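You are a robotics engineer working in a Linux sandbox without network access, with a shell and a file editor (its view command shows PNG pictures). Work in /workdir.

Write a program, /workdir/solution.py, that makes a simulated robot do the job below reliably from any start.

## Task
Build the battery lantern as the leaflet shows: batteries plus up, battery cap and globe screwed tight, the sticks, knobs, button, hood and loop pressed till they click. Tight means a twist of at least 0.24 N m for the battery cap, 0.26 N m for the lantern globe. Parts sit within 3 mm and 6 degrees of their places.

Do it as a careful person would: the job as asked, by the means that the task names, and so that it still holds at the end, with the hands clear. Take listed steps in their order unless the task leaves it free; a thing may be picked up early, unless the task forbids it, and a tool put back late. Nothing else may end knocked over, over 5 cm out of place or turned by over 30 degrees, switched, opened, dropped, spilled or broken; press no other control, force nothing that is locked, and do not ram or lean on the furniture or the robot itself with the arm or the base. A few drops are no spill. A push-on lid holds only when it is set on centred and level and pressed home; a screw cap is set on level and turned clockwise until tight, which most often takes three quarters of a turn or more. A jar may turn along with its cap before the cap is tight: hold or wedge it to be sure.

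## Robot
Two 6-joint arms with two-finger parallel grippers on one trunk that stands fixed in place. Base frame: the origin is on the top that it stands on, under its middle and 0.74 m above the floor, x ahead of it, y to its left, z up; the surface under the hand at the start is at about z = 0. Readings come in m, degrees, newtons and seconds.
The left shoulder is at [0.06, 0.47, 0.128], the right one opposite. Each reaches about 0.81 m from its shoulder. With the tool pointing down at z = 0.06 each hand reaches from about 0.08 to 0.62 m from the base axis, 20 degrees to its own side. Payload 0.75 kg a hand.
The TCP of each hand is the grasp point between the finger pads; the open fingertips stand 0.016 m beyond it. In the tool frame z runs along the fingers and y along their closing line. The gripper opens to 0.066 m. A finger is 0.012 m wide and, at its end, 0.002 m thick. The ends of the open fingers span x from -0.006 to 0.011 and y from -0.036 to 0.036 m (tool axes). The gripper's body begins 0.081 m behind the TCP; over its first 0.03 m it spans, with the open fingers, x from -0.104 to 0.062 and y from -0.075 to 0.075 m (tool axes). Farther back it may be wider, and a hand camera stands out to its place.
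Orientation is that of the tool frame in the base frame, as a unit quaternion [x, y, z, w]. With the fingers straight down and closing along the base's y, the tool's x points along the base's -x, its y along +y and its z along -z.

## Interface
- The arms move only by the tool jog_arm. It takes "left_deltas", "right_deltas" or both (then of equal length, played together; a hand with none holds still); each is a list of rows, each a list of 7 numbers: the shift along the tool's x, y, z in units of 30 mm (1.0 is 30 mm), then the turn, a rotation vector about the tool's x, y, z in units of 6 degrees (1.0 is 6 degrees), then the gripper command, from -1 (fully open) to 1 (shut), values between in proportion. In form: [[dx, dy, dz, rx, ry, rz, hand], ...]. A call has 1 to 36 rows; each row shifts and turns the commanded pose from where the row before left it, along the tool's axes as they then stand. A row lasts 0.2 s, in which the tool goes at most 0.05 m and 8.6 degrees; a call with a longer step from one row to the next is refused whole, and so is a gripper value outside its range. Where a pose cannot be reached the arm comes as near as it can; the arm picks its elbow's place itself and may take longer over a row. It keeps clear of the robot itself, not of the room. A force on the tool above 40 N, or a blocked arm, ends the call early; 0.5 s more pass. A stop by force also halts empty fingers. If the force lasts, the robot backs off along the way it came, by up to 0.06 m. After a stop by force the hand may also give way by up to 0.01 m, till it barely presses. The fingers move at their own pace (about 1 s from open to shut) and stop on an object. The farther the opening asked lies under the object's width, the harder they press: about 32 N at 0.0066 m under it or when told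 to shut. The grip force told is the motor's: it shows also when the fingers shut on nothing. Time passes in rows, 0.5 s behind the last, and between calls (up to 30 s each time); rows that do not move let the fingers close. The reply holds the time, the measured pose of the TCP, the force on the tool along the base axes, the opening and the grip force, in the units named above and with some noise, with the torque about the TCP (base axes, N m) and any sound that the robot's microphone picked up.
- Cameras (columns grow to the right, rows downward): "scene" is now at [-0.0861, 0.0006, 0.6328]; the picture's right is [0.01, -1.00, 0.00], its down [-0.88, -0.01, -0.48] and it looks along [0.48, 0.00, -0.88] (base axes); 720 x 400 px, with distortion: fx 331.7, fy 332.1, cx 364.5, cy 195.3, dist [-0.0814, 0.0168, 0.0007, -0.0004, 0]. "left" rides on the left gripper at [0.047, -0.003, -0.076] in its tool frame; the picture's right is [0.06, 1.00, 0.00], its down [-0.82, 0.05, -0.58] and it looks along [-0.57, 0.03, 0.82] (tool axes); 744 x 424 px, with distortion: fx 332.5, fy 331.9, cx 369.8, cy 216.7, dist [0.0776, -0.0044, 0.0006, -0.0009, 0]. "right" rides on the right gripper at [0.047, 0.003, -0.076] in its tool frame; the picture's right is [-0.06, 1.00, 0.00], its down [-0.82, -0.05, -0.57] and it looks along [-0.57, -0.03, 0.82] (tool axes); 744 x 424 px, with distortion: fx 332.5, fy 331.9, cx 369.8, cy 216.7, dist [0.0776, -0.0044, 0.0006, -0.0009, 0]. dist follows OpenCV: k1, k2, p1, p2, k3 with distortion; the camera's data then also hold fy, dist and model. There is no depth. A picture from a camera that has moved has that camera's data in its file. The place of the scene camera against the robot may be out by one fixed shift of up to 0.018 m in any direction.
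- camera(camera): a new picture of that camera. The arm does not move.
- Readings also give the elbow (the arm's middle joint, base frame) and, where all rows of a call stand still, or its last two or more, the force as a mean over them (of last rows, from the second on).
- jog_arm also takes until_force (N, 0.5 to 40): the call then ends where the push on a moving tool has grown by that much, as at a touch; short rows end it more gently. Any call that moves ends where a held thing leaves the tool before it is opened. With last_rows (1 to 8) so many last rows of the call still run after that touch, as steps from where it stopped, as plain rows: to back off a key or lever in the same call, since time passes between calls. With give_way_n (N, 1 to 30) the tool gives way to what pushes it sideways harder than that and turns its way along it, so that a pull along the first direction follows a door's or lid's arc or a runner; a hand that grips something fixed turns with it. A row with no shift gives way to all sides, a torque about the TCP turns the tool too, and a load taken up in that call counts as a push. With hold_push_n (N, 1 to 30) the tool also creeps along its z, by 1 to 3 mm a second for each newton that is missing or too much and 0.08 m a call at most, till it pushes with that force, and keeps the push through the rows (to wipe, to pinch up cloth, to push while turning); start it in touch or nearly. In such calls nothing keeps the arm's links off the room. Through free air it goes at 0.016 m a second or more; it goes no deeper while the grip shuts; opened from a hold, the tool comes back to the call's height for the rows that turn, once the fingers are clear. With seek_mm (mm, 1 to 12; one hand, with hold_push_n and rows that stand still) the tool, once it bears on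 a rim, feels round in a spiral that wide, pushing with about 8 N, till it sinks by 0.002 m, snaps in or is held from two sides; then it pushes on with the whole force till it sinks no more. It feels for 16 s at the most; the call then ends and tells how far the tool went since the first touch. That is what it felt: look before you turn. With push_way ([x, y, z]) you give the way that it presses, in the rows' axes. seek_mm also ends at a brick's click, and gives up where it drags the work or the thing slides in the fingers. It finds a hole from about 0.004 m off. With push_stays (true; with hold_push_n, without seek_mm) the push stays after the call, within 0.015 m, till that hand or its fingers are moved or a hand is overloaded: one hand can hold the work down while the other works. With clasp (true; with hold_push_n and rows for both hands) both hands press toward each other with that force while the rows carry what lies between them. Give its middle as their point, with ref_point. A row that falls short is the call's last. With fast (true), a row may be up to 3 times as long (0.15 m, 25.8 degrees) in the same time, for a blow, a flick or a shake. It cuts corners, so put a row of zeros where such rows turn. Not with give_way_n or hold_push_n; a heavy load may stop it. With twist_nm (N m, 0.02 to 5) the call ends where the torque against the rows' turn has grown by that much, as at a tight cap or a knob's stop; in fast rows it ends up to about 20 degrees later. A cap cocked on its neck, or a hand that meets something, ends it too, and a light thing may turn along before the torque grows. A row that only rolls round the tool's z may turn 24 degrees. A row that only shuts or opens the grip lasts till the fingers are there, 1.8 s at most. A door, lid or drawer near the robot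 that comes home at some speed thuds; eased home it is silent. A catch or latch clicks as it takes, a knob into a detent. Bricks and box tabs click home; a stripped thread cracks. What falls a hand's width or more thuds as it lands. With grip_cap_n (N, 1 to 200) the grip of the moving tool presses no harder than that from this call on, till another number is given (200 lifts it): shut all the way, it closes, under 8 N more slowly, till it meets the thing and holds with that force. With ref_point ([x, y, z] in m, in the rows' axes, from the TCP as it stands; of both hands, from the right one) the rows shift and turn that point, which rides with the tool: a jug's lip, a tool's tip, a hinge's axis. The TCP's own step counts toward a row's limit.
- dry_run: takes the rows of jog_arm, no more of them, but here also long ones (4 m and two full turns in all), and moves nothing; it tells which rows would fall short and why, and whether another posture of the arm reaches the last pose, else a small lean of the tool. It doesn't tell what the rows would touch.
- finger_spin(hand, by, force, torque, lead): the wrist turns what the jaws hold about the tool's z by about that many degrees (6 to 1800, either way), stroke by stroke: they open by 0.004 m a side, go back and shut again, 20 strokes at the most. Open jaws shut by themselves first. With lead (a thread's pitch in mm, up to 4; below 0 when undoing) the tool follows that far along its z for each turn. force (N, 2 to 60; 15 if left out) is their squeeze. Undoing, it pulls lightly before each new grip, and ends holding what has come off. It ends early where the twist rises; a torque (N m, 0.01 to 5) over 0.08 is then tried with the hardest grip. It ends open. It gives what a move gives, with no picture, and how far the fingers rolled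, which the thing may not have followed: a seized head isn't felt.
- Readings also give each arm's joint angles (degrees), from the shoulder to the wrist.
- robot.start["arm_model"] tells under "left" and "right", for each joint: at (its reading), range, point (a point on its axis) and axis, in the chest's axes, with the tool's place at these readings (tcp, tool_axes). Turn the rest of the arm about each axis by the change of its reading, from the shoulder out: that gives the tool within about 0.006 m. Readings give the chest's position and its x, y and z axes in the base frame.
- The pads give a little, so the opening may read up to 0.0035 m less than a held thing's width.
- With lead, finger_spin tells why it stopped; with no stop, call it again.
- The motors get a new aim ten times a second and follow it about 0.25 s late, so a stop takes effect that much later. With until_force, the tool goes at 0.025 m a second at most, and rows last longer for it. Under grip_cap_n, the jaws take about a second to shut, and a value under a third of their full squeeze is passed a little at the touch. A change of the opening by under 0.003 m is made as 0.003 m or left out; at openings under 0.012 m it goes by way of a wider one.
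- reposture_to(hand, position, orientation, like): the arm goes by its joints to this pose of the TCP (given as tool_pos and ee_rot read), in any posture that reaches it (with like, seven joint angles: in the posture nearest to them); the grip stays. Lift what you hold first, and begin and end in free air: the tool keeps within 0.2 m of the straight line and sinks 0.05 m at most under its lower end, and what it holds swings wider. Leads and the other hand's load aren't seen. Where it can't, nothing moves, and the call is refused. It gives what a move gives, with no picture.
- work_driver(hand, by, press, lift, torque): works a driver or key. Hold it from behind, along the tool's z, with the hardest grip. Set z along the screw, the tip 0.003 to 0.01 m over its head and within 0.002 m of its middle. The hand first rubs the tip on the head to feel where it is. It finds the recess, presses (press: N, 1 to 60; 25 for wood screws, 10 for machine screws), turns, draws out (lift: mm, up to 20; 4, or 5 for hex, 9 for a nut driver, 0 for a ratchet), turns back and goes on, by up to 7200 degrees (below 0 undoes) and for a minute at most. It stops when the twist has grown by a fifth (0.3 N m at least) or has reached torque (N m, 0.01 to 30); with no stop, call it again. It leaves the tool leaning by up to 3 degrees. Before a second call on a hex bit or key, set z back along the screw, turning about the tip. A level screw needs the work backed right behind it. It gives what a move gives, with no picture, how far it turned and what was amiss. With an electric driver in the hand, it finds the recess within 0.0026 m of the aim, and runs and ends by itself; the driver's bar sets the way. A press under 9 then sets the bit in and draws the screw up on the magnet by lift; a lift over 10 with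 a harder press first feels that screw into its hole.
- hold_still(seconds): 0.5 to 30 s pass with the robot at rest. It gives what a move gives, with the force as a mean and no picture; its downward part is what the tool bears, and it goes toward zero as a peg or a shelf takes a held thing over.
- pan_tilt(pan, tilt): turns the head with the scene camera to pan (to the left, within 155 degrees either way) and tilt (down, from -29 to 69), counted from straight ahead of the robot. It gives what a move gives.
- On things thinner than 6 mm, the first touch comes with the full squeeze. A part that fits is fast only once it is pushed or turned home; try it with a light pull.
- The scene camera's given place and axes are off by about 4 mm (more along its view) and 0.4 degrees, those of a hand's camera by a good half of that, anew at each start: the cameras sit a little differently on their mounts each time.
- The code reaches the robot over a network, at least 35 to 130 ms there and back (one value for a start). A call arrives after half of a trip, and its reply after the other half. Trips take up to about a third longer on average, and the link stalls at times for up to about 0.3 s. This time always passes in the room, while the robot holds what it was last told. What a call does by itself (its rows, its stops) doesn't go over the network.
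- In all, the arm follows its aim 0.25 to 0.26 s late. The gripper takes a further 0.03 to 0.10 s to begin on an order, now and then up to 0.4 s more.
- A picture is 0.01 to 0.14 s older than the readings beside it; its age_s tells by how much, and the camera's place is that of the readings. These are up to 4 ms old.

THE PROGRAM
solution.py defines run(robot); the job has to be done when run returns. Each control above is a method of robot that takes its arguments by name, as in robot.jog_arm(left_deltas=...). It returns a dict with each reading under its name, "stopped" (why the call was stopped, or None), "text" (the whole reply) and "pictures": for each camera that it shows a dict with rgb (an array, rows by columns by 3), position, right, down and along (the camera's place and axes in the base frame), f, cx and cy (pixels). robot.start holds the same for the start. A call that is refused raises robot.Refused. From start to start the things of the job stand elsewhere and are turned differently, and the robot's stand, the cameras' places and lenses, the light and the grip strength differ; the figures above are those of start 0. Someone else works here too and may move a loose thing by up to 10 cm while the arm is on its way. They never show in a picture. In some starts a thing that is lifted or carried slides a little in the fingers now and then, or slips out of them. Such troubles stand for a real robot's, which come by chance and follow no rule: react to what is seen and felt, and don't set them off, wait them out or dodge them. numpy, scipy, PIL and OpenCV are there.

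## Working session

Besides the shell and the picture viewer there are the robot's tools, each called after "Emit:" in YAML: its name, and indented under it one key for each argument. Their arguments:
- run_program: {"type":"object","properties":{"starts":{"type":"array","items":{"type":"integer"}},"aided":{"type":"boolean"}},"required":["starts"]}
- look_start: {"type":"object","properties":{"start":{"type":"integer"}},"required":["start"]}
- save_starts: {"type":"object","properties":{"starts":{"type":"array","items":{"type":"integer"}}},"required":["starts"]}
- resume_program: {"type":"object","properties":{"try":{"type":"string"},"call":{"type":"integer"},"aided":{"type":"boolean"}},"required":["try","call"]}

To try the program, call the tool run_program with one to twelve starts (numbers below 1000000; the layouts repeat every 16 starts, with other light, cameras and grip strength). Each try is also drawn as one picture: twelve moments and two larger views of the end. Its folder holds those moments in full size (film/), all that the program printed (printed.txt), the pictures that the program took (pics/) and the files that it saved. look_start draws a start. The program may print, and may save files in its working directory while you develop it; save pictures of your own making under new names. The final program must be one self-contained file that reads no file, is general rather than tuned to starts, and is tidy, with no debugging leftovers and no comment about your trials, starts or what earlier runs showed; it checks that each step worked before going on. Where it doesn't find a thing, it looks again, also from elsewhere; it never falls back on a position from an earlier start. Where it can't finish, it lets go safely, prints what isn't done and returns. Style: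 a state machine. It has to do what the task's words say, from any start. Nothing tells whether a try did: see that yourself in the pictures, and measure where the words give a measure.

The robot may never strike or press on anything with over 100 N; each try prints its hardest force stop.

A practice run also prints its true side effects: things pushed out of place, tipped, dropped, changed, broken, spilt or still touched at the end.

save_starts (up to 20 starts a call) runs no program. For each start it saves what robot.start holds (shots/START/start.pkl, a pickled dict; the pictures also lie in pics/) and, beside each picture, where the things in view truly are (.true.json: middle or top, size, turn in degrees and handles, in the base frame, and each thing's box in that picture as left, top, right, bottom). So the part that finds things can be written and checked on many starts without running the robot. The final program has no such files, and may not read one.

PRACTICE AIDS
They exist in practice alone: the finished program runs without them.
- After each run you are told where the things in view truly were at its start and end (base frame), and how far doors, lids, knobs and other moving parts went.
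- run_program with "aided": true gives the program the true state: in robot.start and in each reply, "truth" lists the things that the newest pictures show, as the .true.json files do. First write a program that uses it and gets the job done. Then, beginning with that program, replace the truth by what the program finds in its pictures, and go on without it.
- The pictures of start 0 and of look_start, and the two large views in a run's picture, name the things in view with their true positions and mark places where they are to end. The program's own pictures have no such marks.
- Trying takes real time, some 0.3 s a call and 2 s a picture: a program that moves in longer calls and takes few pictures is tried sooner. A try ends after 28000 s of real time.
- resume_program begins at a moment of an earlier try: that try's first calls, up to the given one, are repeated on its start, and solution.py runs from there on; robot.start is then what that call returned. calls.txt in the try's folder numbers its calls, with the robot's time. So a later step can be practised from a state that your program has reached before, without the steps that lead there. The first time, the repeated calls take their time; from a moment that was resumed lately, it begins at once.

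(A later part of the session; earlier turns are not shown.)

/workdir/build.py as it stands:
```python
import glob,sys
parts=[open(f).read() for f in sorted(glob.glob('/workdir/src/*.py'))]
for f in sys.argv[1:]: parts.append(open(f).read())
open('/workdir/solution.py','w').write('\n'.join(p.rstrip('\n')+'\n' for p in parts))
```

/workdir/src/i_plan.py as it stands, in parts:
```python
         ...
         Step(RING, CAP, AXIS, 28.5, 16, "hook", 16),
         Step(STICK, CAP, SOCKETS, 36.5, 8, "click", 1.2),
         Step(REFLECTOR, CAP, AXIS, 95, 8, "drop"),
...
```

```bash
cd /workdir && sed -i 's/Step(STICK, CAP, SOCKETS, 36.5, 8, "click", 1.2)/Step(STICK, CAP, SOCKETS, 36.5, 8, "click", 4)/' src/i_plan.py && python build.py exp/dbg.py && cat src/g_detect.py && cat > lg.sh <<'E'
#!/bin/bash
# lg.sh RUN [from-pattern]: compact log
cut -c1-170 runs/$1/log.txt | grep -v '\[pic' | grep -v ' survey \| choose \| inspect \| release ' | sed -n "/${2:-.}/,\$p"
E
chmod +x lg.sh
```

```text
# ---------------------------------------------------------------- finding things

class Part:
    """A part with its frame, and how well that explained the picture it was found in."""

    def __init__(self, kind, frame, score=1.0):
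        self.kind, self.frame, self.score = kind, frame, score
        self.moves = self.troubles = 0

    @property
    def middle(self):
        return apply(self.frame, self.kind.middle)

    @property
    def lying(self):
        return abs(self.frame[2, 2]) < 0.7

    def turned(self, angle):
        """The part's frame turned about the vertical through its middle."""
        return pose(turn(UP * angle), self.middle) @ shifted(self.frame, -self.middle)


class Chart:
    """A view projected onto the table, as tones that tell how each cell differs from the table's wood."""

    CELL = 2 * MM

    def __init__(self, view, screens, middle=(0.28, 0.03), half=(0.42, 0.83)):
        self.eye, self.corner = view.eye, np.subtract(middle[:2], half)
        rows, columns = 6 * (np.array(half) / self.CELL / 3).astype(int)
        grid = np.dstack([*np.mgrid[:rows, :columns], np.zeros((rows, columns))]) * self.CELL + [*self.corner, 0]
        coarse = grid[1::3, 1::3]
        sight = unit(coarse - view.eye)
        shown = view.inside(view.project(coarse), 6) & (sight @ view.frame[:3, 2] > 0.5) & (sight[..., 2] < -0.38)
        shown[shown] = ~hidden(coarse[shown], view.eye, screens)
        self.shown = cv2.erode(shown.repeat(3, 0).repeat(3, 1).astype(np.uint8), np.ones((3, 3))) > 0
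        blurred = cv2.GaussianBlur(view.image, (0, 0), max(0.01, 0.16 / view.eye[2] - 0.25))
        logs = np.log(cv2.remap(blurred, view.project(grid).astype(np.float32), None, cv2.INTER_LINEAR) + 12)
        tones = logs @ np.array([[1, 0, 0], [-1, 1, 0.5], [0, -1, 0]], np.float32)
        wood = self.shown & (tones[..., 0] > 0.08) & (tones[..., 1] > 0.18) & (tones[..., 2] > 2.1)
        if wood.any():
            tones -= np.median(tones[wood], 0)
        wood = (self.shown & (abs(tones) < [0.1, 0.15, 0.15]).all(-1)).astype(np.float32)
        sums = cv2.blur(np.dstack([tones * wood[..., None], wood]), (131, 131))
        self.plain = np.dstack([tones - sums[..., :3] / (sums[..., 3:] + 0.02), np.ones_like(wood)]) * self.shown[..., None]
        self.energy = np.dstack([(self.plain[..., :3] ** 2).sum(-1), ~self.shown])

    def cells(self, points):
        """The row and column in which points show."""
        flat = self.eye[:2] + (points[..., :2] - self.eye[:2]) * self.eye[2] / np.maximum(self.eye[2] - points[..., 2:], 0.03)
        return (flat - self.corner) / self.CELL

    def place(self, cell, height):
        """The point at a height that shows in a cell."""
        return self.eye + (np.r_[np.array(cell) * self.CELL + self.corner, 0] - self.eye) * (1 - height / self.eye[2])

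    def shows(self, part):
        """The share of a part that is in view."""
        cells = self.cells(apply(part.frame, part.kind.points)).round().astype(int)
        within = ((cells >= 0) & (cells < self.shown.shape)).all(1)
        return self.shown[tuple(cells[within].T)].sum() / len(cells)

    def blank(self, sketch, frame, grow=1):
        """Takes the cells that a thing explains out of the search."""
        mask = np.zeros(self.shown.shape, np.uint8)
        for _, points in sketch:
            cv2.fillConvexPoly(mask, cv2.convexHull(self.cells(apply(frame, points)).round().astype(np.int32)[:, ::-1].copy()), 1)
        self.drop(np.nonzero(cv2.dilate(mask, np.ones((2 * grow + 1,) * 2))))

    def drop(self, mask):
        self.shown[mask], self.plain[mask], self.energy[mask] = False, 0, (0, 1)

    def likeness(self, tone):
        tone = np.array(TONES[tone], np.float32)
        distance = self.energy[..., 0] - cv2.transform(self.plain, np.r_[2 * tone, 0][None]) + tone @ tone
        return np.maximum(1 - distance / (0.6 * tone @ tone), 0)

    def regions(self, mask, bridge, trim, area):
        """The outlines on the table of a mask's large regions, with small holes bridged and thin parts trimmed."""
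        mask = cv2.morphologyEx(mask.astype(np.uint8), cv2.MORPH_CLOSE, np.ones((bridge, bridge)))
        solid = cv2.drawContours(mask, cv2.findContours(mask, cv2.RETR_EXTERNAL, cv2.CHAIN_APPROX_SIMPLE)[0], -1, 1, cv2.FILLED)
        outlines = cv2.findContours(cv2.morphologyEx(solid, cv2.MORPH_OPEN, np.ones((trim, trim))), cv2.RETR_EXTERNAL, cv2.CHAIN_APPROX_NONE)[0]
        return [(outline[:, 0, ::-1] * self.CELL + self.corner).astype(np.float32)
                for outline in outlines if cv2.contourArea(outline) * self.CELL ** 2 > area]

    def within(self, outline):
        """The cells inside the convex hull of some points on the table."""
        cells = ((outline - self.corner) / self.CELL).round().astype(np.int32)[:, ::-1].copy()
        return cv2.fillConvexPoly(np.zeros(self.shown.shape, np.uint8), cv2.convexHull(cells), 1) > 0

    def crop(self):
        """Takes all that lies off the wooden top out of the search."""
        woods = self.regions(self.shown & (self.energy[..., 0] < 0.02), 3, 9, 0.004)
        if woods:
            self.drop(~self.within(np.vstack(woods)))

    def leaflets(self):
        """The frames of the standing leaflets, at the middle of their lower edge with x pointing behind it, and their half widths."""
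        for outline in self.regions(self.likeness("paper") > 0.75, 5, 15, 0.012):
            if np.median(self.plain[self.within(outline) & self.shown, 2]) < 0.125:
                continue
            corners = cv2.approxPolyDP(cv2.convexHull(outline), 0.006, True)[:, 0].astype(float)
            edges = [(end - start, (start + end) / 2) for start, end in zip(corners, np.roll(corners, -1, 0))]
            along, middle = max(edges, key=lambda edge: -edge[0][1] - 2 * abs(edge[0][0]))
            if middle[0] > 0.2:
                yield pose(turn(UP * (heading(along) + np.pi / 2)), [*middle, 0]), np.linalg.norm(along) / 2

    def spots(self):
        """The middles and radii of the small things that nothing explains."""
        for outline in self.regions(self.energy[..., 0] > 0.1, 3, 3, 0.0001):
            middle, radius = cv2.minEnclosingCircle(outline)
            if radius < 0.04:
                yield self.place((middle - self.corner) / self.CELL, 0.02) * [1, 1, 0], radius

    def draw(self, kind, frame):
        """The tones that a part would show, the cells it would cover, and the corner cell of both."""
        level = apply(inverse(frame), self.eye)[2]
        patches = sorted(kind.sketch, key=lambda patch: -abs(patch[1][:, 2].mean() - level))
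        outlines = [self.cells(apply(frame, points)) for _, points in patches]
        corner = np.vstack(outlines).min(0).astype(int) - 5
        size = np.vstack(outlines).max(0).astype(int) + 7 - corner
        canvas = np.zeros((*(3 * size), 4), np.float32)
        for (tone, _), outline in zip(patches, outlines):
            polygon = cv2.convexHull((3 * (outline - corner) + 1).round().astype(np.int32)[:, ::-1].copy())
            cv2.fillConvexPoly(canvas, polygon, (*TONES[tone], 1))
        canvas = cv2.GaussianBlur(cv2.resize(canvas, size[::-1].tolist(), interpolation=cv2.INTER_AREA), (3, 3), 0.7)
        return canvas[..., :3], canvas[..., 3], corner

    def match(self, kind, frame, reach):
        """Moves a part over the table to where it explains most of what is seen in and around it."""
        if not self.shows(Part(kind, frame)):
            return Part(kind, frame, 0)
        tones, cover, corner = self.draw(kind, frame)
        reach = int(reach / self.CELL)
        low, high = corner - reach, corner + cover.shape + reach
        window = np.s_[max(low[0], 0):high[0], max(low[1], 0):high[1]]
        border = [*zip(np.maximum(-low, 0), np.maximum(high - self.shown.shape, 0)), (0, 0)]
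        square = (tones ** 2).sum(-1)
        around = 2 * cv2.dilate(cover, np.ones((7, 7))) - cv2.dilate(cover, np.ones((3, 3)))
        gain = cv2.matchTemplate(np.pad(self.plain[window], border), np.dstack([2 * tones, -square]), cv2.TM_CCORR)
        total = cv2.matchTemplate(np.pad(self.energy[window] - np.float32([0, 1]), border) + np.float32([0, 1]),
                                  np.dstack([around, 0.4 * square]), cv2.TM_CCORR)
        scores = gain / (total + 0.03 * square.sum())
        best = np.array(np.unravel_index(scores.argmax(), scores.shape))
        shift = (best - reach) * self.CELL * (1 - apply(frame, kind.middle)[2] / self.eye[2])
        return Part(kind, shifted(frame, [*shift, 0]), float(scores.max()))

    def seeds(self, kind, count):
        """For each clear tone of a part, the cells that look most like a patch of that tone and of its size."""
        size = (0.008 if kind is LOOP else kind.radius) / self.CELL / 2
        for tone in dict.fromkeys(tone for tone, _ in kind.sketch if np.linalg.norm(TONES[tone]) > 0.2):
            likeness = cv2.resize(self.likeness(tone), None, fx=0.5, fy=0.5, interpolation=cv2.INTER_AREA)
            response = cv2.GaussianBlur(likeness, (0, 0), 0.8 * size) - cv2.GaussianBlur(likeness, (0, 0), 1.7 * size)
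            peaks = np.argwhere((response > 0.015) & (response == cv2.dilate(response, np.ones((5, 5)))))
            yield from 2 * peaks[np.argsort(-response[tuple(peaks.T)])[:count]] + 0.5

    def fitting(self, kind, cell):
        """The likeliest rest of a part that shows in a cell."""
        found = []
        for rest, doubt in kind.rests:
            turns = 12 if kind in (FOOT, RACK, LOOP) or abs(rest[2, 2]) < 0.5 else 4 if kind is CAP else 1
            middle = apply(rest, kind.middle)
            spot = pose(None, self.place(cell, middle[2]) * [1, 1, 0])
            frames = spot @ spins(turns) @ shifted(rest, -middle * [1, 1, 0])
            best = max((self.match(kind, frame, 0.008 + 0.2 * kind.height) for frame in frames), key=lambda part: part.score)
            for step in (12, 6, 3) if best.score > 0.3 and turns == 12 else ():
                best = max([best] + [self.match(kind, best.turned(way * step * DEG), 0.004) for way in (-1, 1)], key=lambda part: part.score)
            best.score -= doubt
            found.append(best)
            if best.score > 0.75:
                break
        return max(found, key=lambda part: part.score)

    def candidates(self, kind, count=1):
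        """Parts of a kind at the likeliest cells, the best first; the search ends once enough of them are beyond doubt."""
        found = []
        for cell in self.seeds(kind, 3 + 3 * kind.count):
            part = self.fitting(kind, cell)
            twins = [other for other in found if np.linalg.norm(other.middle - part.middle) < 0.012]
            if all(other.score < part.score for other in twins):
                found = [other for other in found if other not in twins] + [part]
            if sum(other.score > 0.68 for other in found) >= count:
                break
        return sorted(found, key=lambda part: -part.score)
```

Emit:
run_program:
  starts: [16,17,18,19]

```text
start 16: the program ran to its end; ended at 1095 s after 630 calls; force stops 0; side effects: lan loop is still touched; picture: runs/024_start16/film.png
truly, at the start (base frame, m): battery middle [0.265, 0.136, 0.025], turned -92.0 degrees; battery middle [0.117, 0.061, 0.025], turned 13.0 degrees; battery middle [0.287, 0.203, 0.025], turned -106.0 degrees; seal ring middle [0.407, -0.18, 0.004], turned -34.0 degrees; reflector cap middle [0.273, -0.155, 0.01], turned -167.0 degrees; battery cap middle [0.121, -0.089, 0.023], turned -106.0 degrees; led stick middle [0.407, 0.268, 0.044], turned -90.0 degrees; led stick middle [0.407, 0.22, 0.044], turned -90.0 degrees; led stick middle [0.407, 0.172, 0.044], turned -90.0 degrees; lantern globe middle [0.189, 0.02, 0.028], turned -8.0 degrees; lantern hood middle [0.329, -0.369, 0.019], turned 7.0 degrees; carry loop middle [0.088, 0.31, 0.006], turned 2.0 degrees; black knob middle [0.153, 0.135, 0.008], turned 168.0 degrees; red button middle [0.344, 0.369, 0.008], turned -72.0 degrees; white knob middle [0.334, 0.102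, 0.008], turned 27.0 degrees; lantern foot middle [0.315, -0.03, 0.03], turned -90.0 degrees
truly, at the end (base frame, m): seal ring middle [0.331, -0.03, 0.079], turned -9.0 degrees; reflector cap middle [0.332, -0.026, 0.151], turned -160.0 degrees; battery cap middle [0.331, -0.03, 0.069], turned -130.0 degrees; led stick middle [0.32, -0.034, 0.116], turned 18.0 degrees; led stick middle [0.334, -0.017, 0.116], turned -104.0 degrees; lantern globe middle [0.331, -0.03, 0.127], turned 61.0 degrees; lantern hood middle [0.331, -0.03, 0.184], turned 50.0 degrees; carry loop middle [0.082, 0.313, 0.28], turned -1.0 degrees; black knob middle [0.275, -0.002, 0.028], turned 178.0 degrees; red button middle [0.275, -0.03, 0.028], turned -141.0 degrees; white knob middle [0.276, -0.058, 0.028], turned 7.0 degrees; led driver middle [0.265, -0.725, 0.009], turned -78.0 degrees; brown kit box left back ear middle [0.338, -0.86, 0.002], turned to 0.0 degrees (shut 90.0, open 0.0); brown kit box left side middle [0.253, -0.859, 0.002], turned to -0.0 degrees (shut 90.0, open 0.0); brown kit box left front ear middle [0.166, -0.86, 0.002], turned to -0.0 degrees (shut 90.0, open 0.0); brown kit box left lid wing middle [0.422, -0.871, 0.002], turned to 0.0 degrees (shut 90.0, open 0.0)
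truly, parts that move: brown kit box left back ear turns from 90 (shut) to 0 (open) degrees: 0 at the start, 0 to 0 on the way, 0 at the end; brown kit box left side turns from 90 (shut) to 0 (open) degrees: -0 at the start, -0 to -0 on the way, -0 at the end; brown kit box left front ear turns from 90 (shut) to 0 (open) degrees: -0 at the start, -0 to -0 on the way, -0 at the end; brown kit box left lid wing turns from 90 (shut) to 0 (open) degrees: 0 at the start, 0 to 0 on the way, 0 at the end
Setback in take: the reflector cap is no longer there
Setback in put_down: no place to put the part down
Setback in put_down: no place to put the part down
Setback in put_down: no place to put the part down
Setback in put_down: no place to put the part down
Setback in put_down: no place to put the part down
Setback in put_down: no place to put the part down
Setback in put_down: no place to put the part down
Setback in put_down: no place to put the part down
Setback in put_down: no place to put the part down
Setback in give_up: no place to put the part down
Setback in give_up: no place to put the part down
Setback in give_up: no place to put the part down
Not done: carry loop

start 17: the program ran to its end; ended at 1302 s after 795 calls; force stops 0; side effects: none; picture: runs/024_start17/film.png
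truly, at the start (base frame, m): battery middle [0.38, 0.312, 0.025], turned -100.0 degrees; battery middle [0.175, 0.073, 0.025], turned -27.0 degrees; battery middle [0.336, 0.098, 0.025], turned 93.0 degrees; seal ring middle [0.033, -0.105, 0.004], turned 62.0 degrees; reflector cap middle [-0.001, -0.215, 0.01], turned -52.0 degrees; battery cap middle [0.331, -0.12, 0.023], turned -119.0 degrees; led stick middle [0.307, 0.268, 0.044], turned -90.0 degrees; led stick middle [0.307, 0.22, 0.044], turned -90.0 degrees; led stick middle [0.307, 0.172, 0.044], turned -90.0 degrees; lantern globe middle [0.237, -0.23, 0.028], turned -124.0 degrees; lantern hood middle [0.415, -0.4, 0.019], turned 1.0 degrees; carry loop middle [0.13, -0.109, 0.007], turned 76.0 degrees; black knob middle [0.379, 0.194, 0.008], turned 101.0 degrees; red button middle [0.074, 0.039, 0.008], turned -100.0 degrees; white knob middle [0.028, 0.181, 0.008], turned 66.0 degrees; lantern leaflet middle [0.5, -0.06, 0.133], turned -87.0 degrees
truly, at the end (base frame, m): seal ring middle [0.232, -0.03, 0.079], turned 62.0 degrees; reflector cap middle [0.23, -0.028, 0.151], turned -77.0 degrees; battery cap middle [0.231, -0.03, 0.069], turned -141.0 degrees; led stick middle [0.219, -0.032, 0.116], turned 140.0 degrees; lantern globe middle [0.231, -0.03, 0.127], turned -108.0 degrees; lantern hood middle [0.231, -0.03, 0.184], turned 60.0 degrees; carry loop middle [0.231, -0.03, 0.216], turned -18.0 degrees; black knob middle [0.175, -0.002, 0.028], turned -123.0 degrees; red button middle [0.175, -0.03, 0.028], turned 172.0 degrees; white knob middle [0.176, -0.058, 0.028], turned 95.0 degrees; wire loop middle [0.241, 0.524, 0.024], turned -90.0 degrees; wire loop middle [0.241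, 0.481, 0.024], turned -90.0 degrees; wire loop middle [0.241, 0.571, 0.024], turned -90.0 degrees; wire loop middle [0.189, 0.526, 0.024], turned -90.0 degrees; wire loop middle [0.189, 0.479, 0.024], turned -90.0 degrees; wire loop middle [0.189, 0.571, 0.024], turned -90.0 degrees
truly, parts that move: brown kit box left lid wing turns from 90 (shut) to 0 (open) degrees: 0 at the start, 0 to 0 on the way, 0 at the end; brown kit box left back ear turns from 90 (shut) to 0 (open) degrees: 0 at the start, 0 to 0 on the way, 0 at the end
Setback in insert: the black knob does not go in
Setback in insert: the red button does not go in
Setback in take: the battery cap is no longer there
The lantern is built.

start 18: the program ran to its end; ended at 663 s after 637 calls; force stops 0; side effects: none; picture: runs/024_start18/film.png
truly, at the start (base frame, m): battery middle [0.431, -0.002, 0.025], turned -158.0 degrees; battery middle [0.185, 0.472, 0.025], turned -85.0 degrees; battery middle [0.486, 0.402, 0.025], turned -110.0 degrees; seal ring middle [0.226, -0.34, 0.004], turned -12.0 degrees; reflector cap middle [0.421, -0.085, 0.01], turned 141.0 degrees; battery cap middle [0.304, -0.086, 0.023], turned -176.0 degrees; led stick middle [0.407, 0.368, 0.044], turned -90.0 degrees; led stick middle [0.407, 0.32, 0.044], turned -90.0 degrees; led stick middle [0.407, 0.272, 0.044], turned -90.0 degrees; lantern globe middle [0.197, 0.077, 0.028], turned -36.0 degrees; lantern hood middle [0.286, -0.212, 0.019], turned -141.0 degrees; carry loop middle [0.305, 0.202, 0.006], turned 148.0 degrees; black knob middle [0.245, 0.194, 0.008], turned 170.0 degrees; red button middle [0.584, 0.32, 0.008], turned -27.0 degrees; white knob middle [0.295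, 0.334, 0.008], turned 87.0 degrees; lantern foot middle [0.315, 0.07, 0.03], turned -90.0 degrees
truly, at the end (base frame, m): battery middle [0.324, 0.057, 0.045], turned -168.0 degrees; battery middle [0.347, 0.07, 0.045], turned -84.0 degrees; battery middle [0.596, 0.229, 0.01], turned 20.0 degrees; seal ring middle [0.226, -0.34, 0.004], turned -12.0 degrees; reflector cap middle [0.421, -0.085, 0.01], turned 141.0 degrees; battery cap middle [0.304, -0.086, 0.023], turned -176.0 degrees; led stick middle [0.407, 0.368, 0.044], turned -90.0 degrees; led stick middle [0.407, 0.32, 0.044], turned -90.0 degrees; led stick middle [0.407, 0.272, 0.044], turned -90.0 degrees; lantern globe middle [0.197, 0.077, 0.028], turned -36.0 degrees; lantern hood middle [0.286, -0.212, 0.019], turned -141.0 degrees; carry loop middle [0.305, 0.202, 0.006], turned 148.0 degrees; black knob middle [0.276, 0.097, 0.028], turned -169.0 degrees; red button middle [0.276, 0.069, 0.028], turned -107.0 degrees; white knob middle [0.276, 0.041, 0.028], turned 48.0 degrees; led driver middle [0.265, -0.625, 0.009], turned -78.0 degrees
Setback in aim: stopped in row 8 (left hand): the held thing left the tool; the commanded pose is now the measured one
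Setback in take: the fingers missed the battery
Setback in take: the fingers missed the battery
Setback in take: the fingers missed the battery
Setback in take: the fingers missed the battery
Setback in take: the fingers missed the battery
Setback in put_down: stopped in row 7 (left hand): the held thing left the tool; the commanded pose is now the measured one
Setback in survey: stopped in row 17 (left hand): the arm was blocked; the commanded pose is now the measured one
Setback in search: no battery is to be seen
Setback in search: no battery is to be seen
Not done: battery, battery cap, seal ring, led stick, reflector cap, globe, hood, carry loop

start 19: the program ran to its end; ended at 727 s after 401 calls; force stops 0; side effects: lan seal is still touched; picture: runs/024_start19/film.png
truly, at the start (base frame, m): battery middle [0.211, -0.121, 0.025], turned 112.0 degrees; battery middle [0.203, 0.161, 0.025], turned -57.0 degrees; battery middle [0.18, 0.126, 0.025], turned -45.0 degrees; seal ring middle [0.157, -0.268, 0.004], turned 179.0 degrees; reflector cap middle [0.333, -0.32, 0.01], turned -92.0 degrees; battery cap middle [0.279, 0.113, 0.023], turned -100.0 degrees; led stick middle [0.407, 0.268, 0.044], turned -90.0 degrees; led stick middle [0.407, 0.22, 0.044], turned -90.0 degrees; led stick middle [0.407, 0.172, 0.044], turned -90.0 degrees; lantern globe middle [0.129, 0.01, 0.028], turned 143.0 degrees; lantern hood middle [0.186, -0.362, 0.019], turned -26.0 degrees; carry loop middle [0.457, 0.081, 0.006], turned -43.0 degrees; black knob middle [0.198, 0.262, 0.008], turned 126.0 degrees; red button middle [0.394, -0.179, 0.008], turned -95.0 degrees; white knob middle [0.537, 0.236, 0.008], turned -122.0 degrees;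 lantern foot middle [0.315, -0.03, 0.03], turned -90.0 degrees
truly, at the end (base frame, m): seal ring middle [0.082, -0.098, 0.164], turned -135.0 degrees; reflector cap middle [0.333, -0.32, 0.01], turned -92.0 degrees; battery cap middle [0.331, -0.031, 0.069], turned -117.0 degrees; led stick middle [0.407, 0.268, 0.044], turned -90.0 degrees; led stick middle [0.407, 0.22, 0.044], turned -90.0 degrees; led stick middle [0.407, 0.172, 0.044], turned -90.0 degrees; lantern globe middle [0.129, 0.01, 0.028], turned 143.0 degrees; lantern hood middle [0.186, -0.362, 0.019], turned -26.0 degrees; carry loop middle [0.457, 0.081, 0.006], turned -43.0 degrees; led driver middle [0.265, -0.725, 0.009], turned -78.0 degrees; brown kit box left back ear middle [0.338, -0.86, 0.002], turned to 0.0 degrees (shut 90.0, open 0.0); brown kit box left side middle [0.253, -0.859, 0.002], turned to -0.0 degrees (shut 90.0, open 0.0); brown kit box left front ear middle [0.166, -0.86, 0.002], turned to -0.0 degrees (shut 90.0, open 0.0); brown kit box left lid wing middle [0.422, -0.871, 0.002], turned to 0.0 degrees (shut 90.0, open 0.0)
truly, parts that move: brown kit box left back ear turns from 90 (shut) to 0 (open) degrees: 0 at the start, 0 to 0 on the way, 0 at the end; brown kit box left side turns from 90 (shut) to 0 (open) degrees: -0 at the start, -0 to -0 on the way, -0 at the end; brown kit box left front ear turns from 90 (shut) to 0 (open) degrees: -0 at the start, -0 to -0 on the way, -0 at the end; brown kit box left lid wing turns from 90 (shut) to 0 (open) degrees: 0 at the start, 0 to 0 on the way, 0 at the end
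Setback in insert: the way leads out of reach
Setback in aim: the seal ring cannot be set on in this grip
Setback in put_down: no place to put the part down
Setback in put_down: no place to put the part down
Setback in put_down: no place to put the part down
Setback in put_down: no place to put the part down
Setback in put_down: no place to put the part down
Setback in put_down: no place to put the part down
Setback in put_down: no place to put the part down
Setback in put_down: no place to put the part down
Setback in give_up: no place to put the part down
Setback in give_up: no place to put the part down
Setback in give_up: no place to put the part down
Not done: seal ring, led stick, reflector cap, globe, hood, carry loop
```

```bash
cd /workdir && ./lg.sh 024_start16 'plan led stick' | grep -v 'put_down\|recover\|set on [1-9]' | head -130
```

```text
355 t=602 cpu=94 plan led stick
   plan left pitch -10.0 cost 0.47 at [0.41 0.17 0.04] False None
356 t=602 cpu=94 take led stick
   hover 0.89 89 [ 0.  -0.   0.5 -0.1 -0.1 -1.3] [408.59 174.19  10.55]
   at grasp [-0.3  0.2 -0.9  0.1  0.3  0. ] [-0.08  0.41  0.07 -0.42  0.2   0.12]
   width 0.0105
   held 0.8 69 [ 0.1  0.2 -0.1 -0.  -1.   1.9]
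364 t=612 cpu=95 aim led stick
   held 0.72 71 [-0.2  0.1 -0.2 -0.  -1.2  1.4]
   seat 0.46 520 [-0.2 -1.   0.4  0.3 -0.3  0.2] [0.08 0.11 0.26]
368 t=618 cpu=96 insert led stick
   over seat [ 0.2 -0.6 11.4 -0.1  0.   0. ] [-0.02  1.38 -1.38  0.19  0.79  0.08]
   set on 0 [ 0.7 -0.9  5.6 -0.3 -0.2  0.1] [-0.6 -0.4  5.9]
375 t=627 cpu=96 push led stick
   push 7 [ 0.5 -0.2  3.6 -0.3 -0.1  0.1] [-0.2  1.   7.2]
   >> 377 jog_arm heard: snap
   push 12 [-0.4  1.  -0.1  0.2  0.1  0. ] [ 1.  -2.7 11.4]
380 t=634 cpu=96 verify led stick
   seat 0.43 505 [ 0.1 -1.3  0.   0.4 -0.4  0.2] [0.09 0.12 0.3 ]
   measured 0.95 89 [-0.2  0.8  3.7 -0.4 -0.2 -0.2]
387 t=646 cpu=101 plan led stick
   plan left pitch 10.0 cost 2.58 at [0.41 0.22 0.04] False None
388 t=646 cpu=102 take led stick
   hover 0.98 87 [ 0.  -0.5  1.2 -0.2 -0.1 -2. ] [408.14 222.05  12.08]
   at grasp [-0.6  0.3  0.3  0.2  0.2 -0. ] [ 0.03  0.63 -0.49 -0.32  0.22  0.17]
   width 0.0105
   held 0.81 64 [-0.4  0.3  0.3 -0.  -1.2 -3.6]
397 t=658 cpu=102 aim led stick
   held 0.9 63 [ 0.  -0.   0.1  0.   0.4  0.4]
   seat 0.66 628 [-0.2 -0.3 -1.   0.2  0.3 -0. ] [0.08 0.08 0.28]
401 t=670 cpu=106 insert led stick
   over seat [-0.1  0.4 11.2  0.   0.  -0. ] [ 0.12  1.31 -1.83  0.33  1.05 -0.19]
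   set on 0 [-0.2 -0.7  6.9 -0.5 -0.2  0.1] [-1.3  2.2  7.4]
411 t=682 cpu=107 push led stick
   >> 412 jog_arm heard: snap
   push 7 [-0.  -0.7  2.1 -0.3 -0.2  0. ] [ 0.9 -2.5 12.5]
415 t=688 cpu=107 verify led stick
   seat 0.65 814 [-0.3 -0.3 -0.5  0.3  0.2 -0. ] [0.05 0.07 0.22]
   measured 0.92 89 [-0.2  0.4  3.8  0.3 -0.4 -0.1]
422 t=701 cpu=112 plan led stick
   plan left pitch 10.0 cost 4.23 at [0.41 0.27 0.04] False None
423 t=701 cpu=113 take led stick
   hover 1.0 87 [-0.1 -0.4  0.5 -0.2 -0.2 -2.1] [407.78 270.1   11.84]
   at grasp [ 0.5  0.4 -0.8  0.1 -0.1 -0.2] [-0.08  0.32 -0.11 -0.39  0.12  0.01]
   width 0.0105
   held 0.8 64 [-0.5  0.2  0.3 -0.  -1.1 -2.6]
430 t=712 cpu=113 aim led stick
   route short 0.007
   held 0.82 64 [ 0.2  0.1 -0.5 -0.   0.2 -0.7]
   seat 0.62 613 [-0.7  0.  -0.5  0.1  0.2  0. ] [0.08 0.07 0.3 ]
432 t=721 cpu=118 insert led stick
   over seat [ 0.5 -0.4  9.6 -0.1  0.   0.4] [ 0.1   1.12 -0.81  0.18  0.28 -0.03]
   set on 0 [ 0.2 -0.1  6.9 -0.2 -0.2  0.2] [-1.4  0.6  5.4]
449 t=740 cpu=119 push led stick
   push 7 [-0.2  1.6  6.1 -0.1 -0.2  0.1] [-1.2  2.1  9. ]
   >> 451 jog_arm heard: snap
   push 12 [-0.2  1.9  2.4  0.4 -0.2 -0. ] [-1.6  1.1 12.1]
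454 t=747 cpu=119 verify led stick
   seat 0.65 851 [-0.4  0.5 -0.7  0.   0.2  0.1] [0.05 0.06 0.2 ]
   measured 0.94 89 [-0.2 -0.3  4.1 -1.6 -0.6  0.3]
461 t=759 cpu=122 plan reflector cap
   plan right pitch 0.0 cost 3.08 at [ 0.28 -0.15  0.01] False None
462 t=759 cpu=123 take reflector cap
   hover 0.0283 100 [ 3.  -0.8  0.5 -0.   0.  -0. ] [ 278.5  -153.49    0.17]
!! Setback in take: the reflector cap is no longer there
472 t=774 cpu=126 plan reflector cap
   plan right pitch 0.0 cost 2.92 at [ 0.22 -0.22  0.01] False None
473 t=774 cpu=127 take reflector cap
   hover 0.88 99 [ 0.1  0.2  0.  -0.1 -0.   0. ] [ 220.23 -217.68    0.05]
   at grasp [ 0.6 -0.2  0.2  0.  -0.  -0. ] [-0.1  -0.7   0.6   0.07 -0.41 -0.33]
   width 0.043
   held 0.87 91 [-0.2  0.  -0.  -0.   0.   0. ]
484 t=788 cpu=127 aim reflector cap
   held 0.83 91 [ 0.2  0.1 -0.5 -0.3 -0.4 -0.6]
   seat 0.65 591 [-0.2  0.5 -0.8 -0.2 -0.2  0.2] [0.08 0.13 0.28]
487 t=792 cpu=128 insert reflector cap
   over seat [-0.2 -0.4 11.6 -0.1  0.1  0.1] [-0.22 -0.39  0.69  0.02 -0.25 -0.22]
   set on 0 [ 0.2  0.3  0.8  0.2 -0.2  0.1] [0.7 0.7 7.8]
493 t=800 cpu=128 verify reflector cap
   seat 0.65 501 [ 0.2  0.2 -0.3 -0.1 -0.1  0.2] [0.16 0.16 0.36]
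   measured 0.89 100 [ 0.6  0.8 -0.4 -1.  -1.  -0. ]
500 t=813 cpu=132 plan globe
   plan right pitch 55.0 cost 7.12 at [0.19 0.02 0.03] True None
501 t=813 cpu=135 take globe
   hover 0.45 231 [ 0.2 -0.8  0.6 -0.1  0.  -0.3] [196.29  65.59  29.24]
   at grasp [-4.   0.6 -0.2  0.2  0.3  0.5] [ 0.08 -0.44  0.44 -0.72 -0.14  0.41]
   width 0.0549
   held 0.39 270 [ 0.1 -0.5  0.4  0.   0.4  0.6]
510 t=827 cpu=136 aim globe
   held 0.36 270 [-0.1 -0.2  0.1  0.   0.2  0.5]
   seat 0.76 712 [ 0.3 -0.3  0.2 -0.3  0.3  0.3] [0.07 0.06 0.34]
513 t=835 cpu=136 insert globe
   over seat [ 1.1 -0.1 13.8  0.1 -0.2 -0.1] [ 0.19 -0.95  0.45 -1.07  0.43 -0.12]
   set on 0 [ 5.4 -0.3 11.9  0.6 -0.7  0. ] [ 0.4 -0.2 15.4]
539 t=866 cpu=137 screw globe
   seat 0.6 705 [ 0.7 -0.3  0.2  0.2  0.3  0.3] [0.06 0.07 0.35]
   measured 0.44 213 [-0.4  0.5  7.5 -0.2 -0.3  0. ]
   >> 548 finger_spin fingers rolled: 200.0 | strokes: 3
   spin 200.0 3 [ -1.3   0.1  -4.7  -0.   -0.3 -27.8] 0.066
   >> 552 finger_spin fingers rolled: 200.0 | strokes: 3
   spin 200.0 3 [ -1.6  -0.2  -6.   -0.4  -0.1 -19.1] 0.066
   >> 557 finger_spin fingers rolled: 200.0 | strokes: 3
   spin 200.0 3 [  0.3   0.4  -8.3  -1.    0.7 -80.1] 0.066
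   >> 563 finger_spin fingers rolled: 107.0 | strokes: 3 | stopped: the twist at the wrist rose to the torque asked for
   spin 107.0 3 [  0.5   1.    1.5  -0.6   0.7 -84.3] 0.066
   >> 570 finger_spin fingers rolled: 0.0 | strokes: 2 | stopped: the twist at the wrist rose to the torque asked for
   spin 0.0 2 [ -2.3  -0.7  -0.5  -0.4   0.5 -10.8] 0.0655
573 t=1018 cpu=138 verify globe
   seat 0.55 617 [ 0.9  0.3  0.6 -0.5 -0.3  0.2] [0.05 0.09 0.34]
   measured 0.56 219 [ 0.1 -0.3  0.6  0.4  0.1  0. ]
580 t=1027 cpu=140 plan hood
   plan right pitch -10.0 cost 0.33 at [ 0.33 -0.37  0.02] False None
581 t=1027 cpu=140 take hood
   hover 0.74 183 [ 0.   0.2 -0.  -0.1 -0.1 -0.5] [ 332.08 -367.62   -0.43]
   at grasp [-0.1  0.5  0.9  0.  -0.  -0.1] [-0.33 -0.04  0.1   0.98 -0.16 -0.81]
   width 0.0283
   held 0.8 163 [ 0.3  0.1  0.1 -0.   0.   1. ]
588 t=1035 cpu=141 aim hood
   held 0.65 164 [ 0.1 -0.  -0.1  0.  -0.  -0.5]
   seat 0.5 675 [ 1.1  1.3  0.3 -0.1 -0.2  0.4] [0.18 0.05 0.28]
592 t=1044 cpu=142 insert hood
   over seat [-0.4 -0.3  8.5 -0.1  0.   0.1] [ 0.    0.43  0.03 -0.34  0.3  -0.07]
   set on 0 [-0.5 -0.2 -0.1 -0.   0.1 -0. ] [0.5 0.1 3.6]
598 t=1051 cpu=142 push hood
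   push 7 [-0.5 -0.3 -0.3 -0.   0.1 -0. ] [0.6 1.9 9.9]
   push 12 [-0.8 -0.7 -0.3 -0.1  0.2  0. ] [ 1.1 -0.2  9.4]
   push 18 [-0.9 -0.7 -0.4 -0.1  0.3  0. ] [ 0.8  0.4 15.8]
   push 24 [-1.1 -0.8 -0.5 -0.1  0.3  0. ] [ 0.7  0.8 18.9]
   >> 603 jog_arm heard: snap
   push 30 [-0.9 -1.1 -1.8 -0.2  0.5  0. ] [ 0.7  0.  24.3]
```

```bash
cd /workdir && ./lg.sh 024_start17 | head -120 | grep -v 'set on \([2-9]\|10\)'
```

```text
0 t=0 cpu=2 start 
2 t=6 cpu=2 find_foot 
5 t=7 cpu=7 calibrate 
   calibrated 7 [ 0.02 -0.1  -0.04 -0.91 -1.09  1.11  0.13 -0.09 -1.29] [ 0.22 -0.03  0.  ]
   calibrated 7 [ 0.02  0.72 -0.33 -1.2  -0.15  0.04 -0.26 -0.05  0.12] [ 0.22 -0.03  0.  ]
39 t=112 cpu=36 plan black knob
   plan left pitch 0.0 cost 1.28 at [0.38 0.19 0.01] False None
40 t=112 cpu=37 take black knob
   hover 0.92 73 [-0.1  0.3  0.1 -0.   0.   0. ] [382.28 193.51   0.55]
   at grasp [ 0.2 -0.5  0.7 -0.3 -0.   0.3] [-0.12  0.45 -0.36  0.24  0.47  0.09]
   width 0.0176
   held 0.87 48 [ 0.1  0.  -0.   0.  -0.   0. ]
48 t=122 cpu=37 aim black knob
   held 0.88 48 [ 0.1  0.  -0.4 -0.  -1.2 -0.4]
   seat 0.76 61 [ 0.9 -1.2 -1.6  0.1 -0.1  0. ] [0.22 0.38 0.28]
51 t=131 cpu=41 insert black knob
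   over seat [-0.1 -0.5 13.  -0.2  0.2  0.3] [ 0.03  0.41  0.1   0.64  0.36 -0.2 ]
   set on 0 [ 1.9 -4.9 10.  -1.3 -0.5  0.2] [ 1.1 -1.6 13.6]
   set on 1 [ 1.6 -3.5 10.1 -1.  -0.4  0.2] [ 0.8 -2.7  5.5]
   set on 11 [ 1.4 -3.  10.1 -0.7 -0.3  0.2] [-0.3  1.3  7.9]
70 t=152 cpu=41 aim black knob
   held 0.81 49 [ 1.5  0.  -1.1 -0.   1.   0. ]
   seat 0.84 83 [ 0.4 -0.6 -1.9 -0.1 -0.4 -0.1] [0.27 0.23 0.26]
72 t=154 cpu=41 insert black knob
   over seat [-0.   2.  11.7  0.4 -0.1 -0.1] [ 0.03  0.46  0.07  0.78  0.39 -0.21]
   set on 0 [ 1.  -3.1  9.4 -1.  -0.2 -0.1] [ 0.3  2.5 13.3]
   set on 1 [ 0.5 -1.2  6.3 -0.3 -0.1 -0.1] [0.  2.3 9.8]
   set on 11 [ 0.4 -1.2  6.1 -0.1 -0.1 -0. ] [-0.3  3.8  8.6]
95 t=179 cpu=42 aim black knob
   held 0.72 50 [ 0.8 -0.  -0.5 -0.   2.3  0.3]
   seat 0.86 78 [ 0.7 -1.1 -2.  -0.  -0.4  0. ] [0.23 0.26 0.24]
97 t=180 cpu=42 insert black knob
   over seat [-0.  -0.4 12.  -0.2  0.1  0.2] [ 0.02  0.95 -0.07  0.68  0.09 -0.21]
   set on 0 [ 0.3 -1.6 10.1 -0.7 -0.2 -0.1] [-0.7  1.6 14. ]
   set on 1 [-0.2  0.8  6.6 -0.3 -0.1 -0.1] [-1.5  1.9 12.7]
   set on 11 [-0.3  1.   6.6  0.1 -0.  -0.2] [0.2 3.8 7.4]
!! Setback in insert: the black knob does not go in
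115 t=200 cpu=43 recover black knob
116 t=201 cpu=43 put_down black knob
   put down [ 1.3 -1.6  2.6 -0.5 -0.1 -0.1] [ 0.1  -0.08  0.01]
126 t=223 cpu=46 plan black knob
   plan left pitch -0.0 cost 0.76 at [ 0.1  -0.08  0.01] False None
127 t=223 cpu=47 take black knob
   hover 0.88 73 [ 0.  -0.1 -0.1 -0.1 -0.  -0. ] [101.33 -80.18  -0.34]
   at grasp [-0.1 -0.4  1.8 -0.2 -0.   0.3] [0.22 0.63 0.29 0.67 0.17 0.29]
   width 0.0176
   held 0.82 49 [ 0.  -0.   0.1 -0.  -0.5 -0. ]
137 t=236 cpu=47 aim black knob
   held 0.89 48 [ 0.1 -0.  -0.2 -0.1 -0.7 -0.3]
   seat 0.83 83 [ 0.2 -0.5 -1.7 -0.1 -0.4 -0. ] [0.24 0.29 0.24]
140 t=240 cpu=48 insert black knob
   over seat [-0.3 -0.  12.8  0.   0.1  0. ] [ 0.09  0.33  0.36  0.81  0.24 -0.03]
   set on 0 [ 1.2 -4.8 10.2 -1.4 -0.2  0.1] [-0.2  1.1 12.6]
   set on 1 [ 1.1 -4.7 10.3 -1.4 -0.1  0.1] [ 0.9 -2.4  6.9]
   set on 11 [-0.  -0.2  3.6 -0.3 -0.1  0.1] [-1.2  5.4  8.1]
157 t=258 cpu=48 push black knob
   push 7 [-0.  -0.4  3.5 -0.4 -0.   0.2] [-0.2  2.2 12.6]
   push 12 [-0.1  0.1  2.3 -0.2  0.   0.1] [ 0.3  1.5 15.3]
   >> 160 jog_arm heard: snap
   push 18 [ 0.   0.4  0.3 -0.2  0.1  0.3] [-0.5  2.4 18.5]
163 t=265 cpu=48 verify black knob
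   seat 0.83 235 [-0.8 -0.5  0.2  0.   0.   0.2] [0.17 0.16 0.22]
   measured 0.85 73 [ 0.4 -0.3  0.2 -0.5 -0.8 -0. ]
170 t=279 cpu=51 plan red button
   plan left pitch 0.0 cost 0.88 at [0.08 0.04 0.01] False None
171 t=279 cpu=52 take red button
   hover 0.8 74 [-0.1  0.   0.   0.   0.  -0.1] [78.24 38.96  1.08]
   at grasp [ 0.5 -0.5  0.3 -0.1 -0.2  0.1] [ 0.21  0.38  0.46  1.09  0.01 -0.13]
   width 0.0136
   held 0.87 48 [ 0.1  0.  -0.6 -0.  -1.2 -0. ]
180 t=290 cpu=53 aim red button
   held 0.97 48 [ 0.3  0.  -0.8  0.  -1.4  0.2]
   seat 0.81 167 [-0.4 -1.5 -0.4 -0.2 -0.3  0.5] [0.06 0.07 0.11]
182 t=295 cpu=53 insert red button
   over seat [ 0.1  0.4 10.5  0.4  0.1  0.3] [ 0.18  0.82 -0.03  0.74  0.65 -0.02]
   set on 0 [ 0.4 -0.2  5.6 -0.5 -0.1  0.3] [0.4 4.1 9.6]
   set on 1 [ 0.4 -0.2  5.6 -0.5 -0.1  0.1] [-1.7  4.2  6.8]
```

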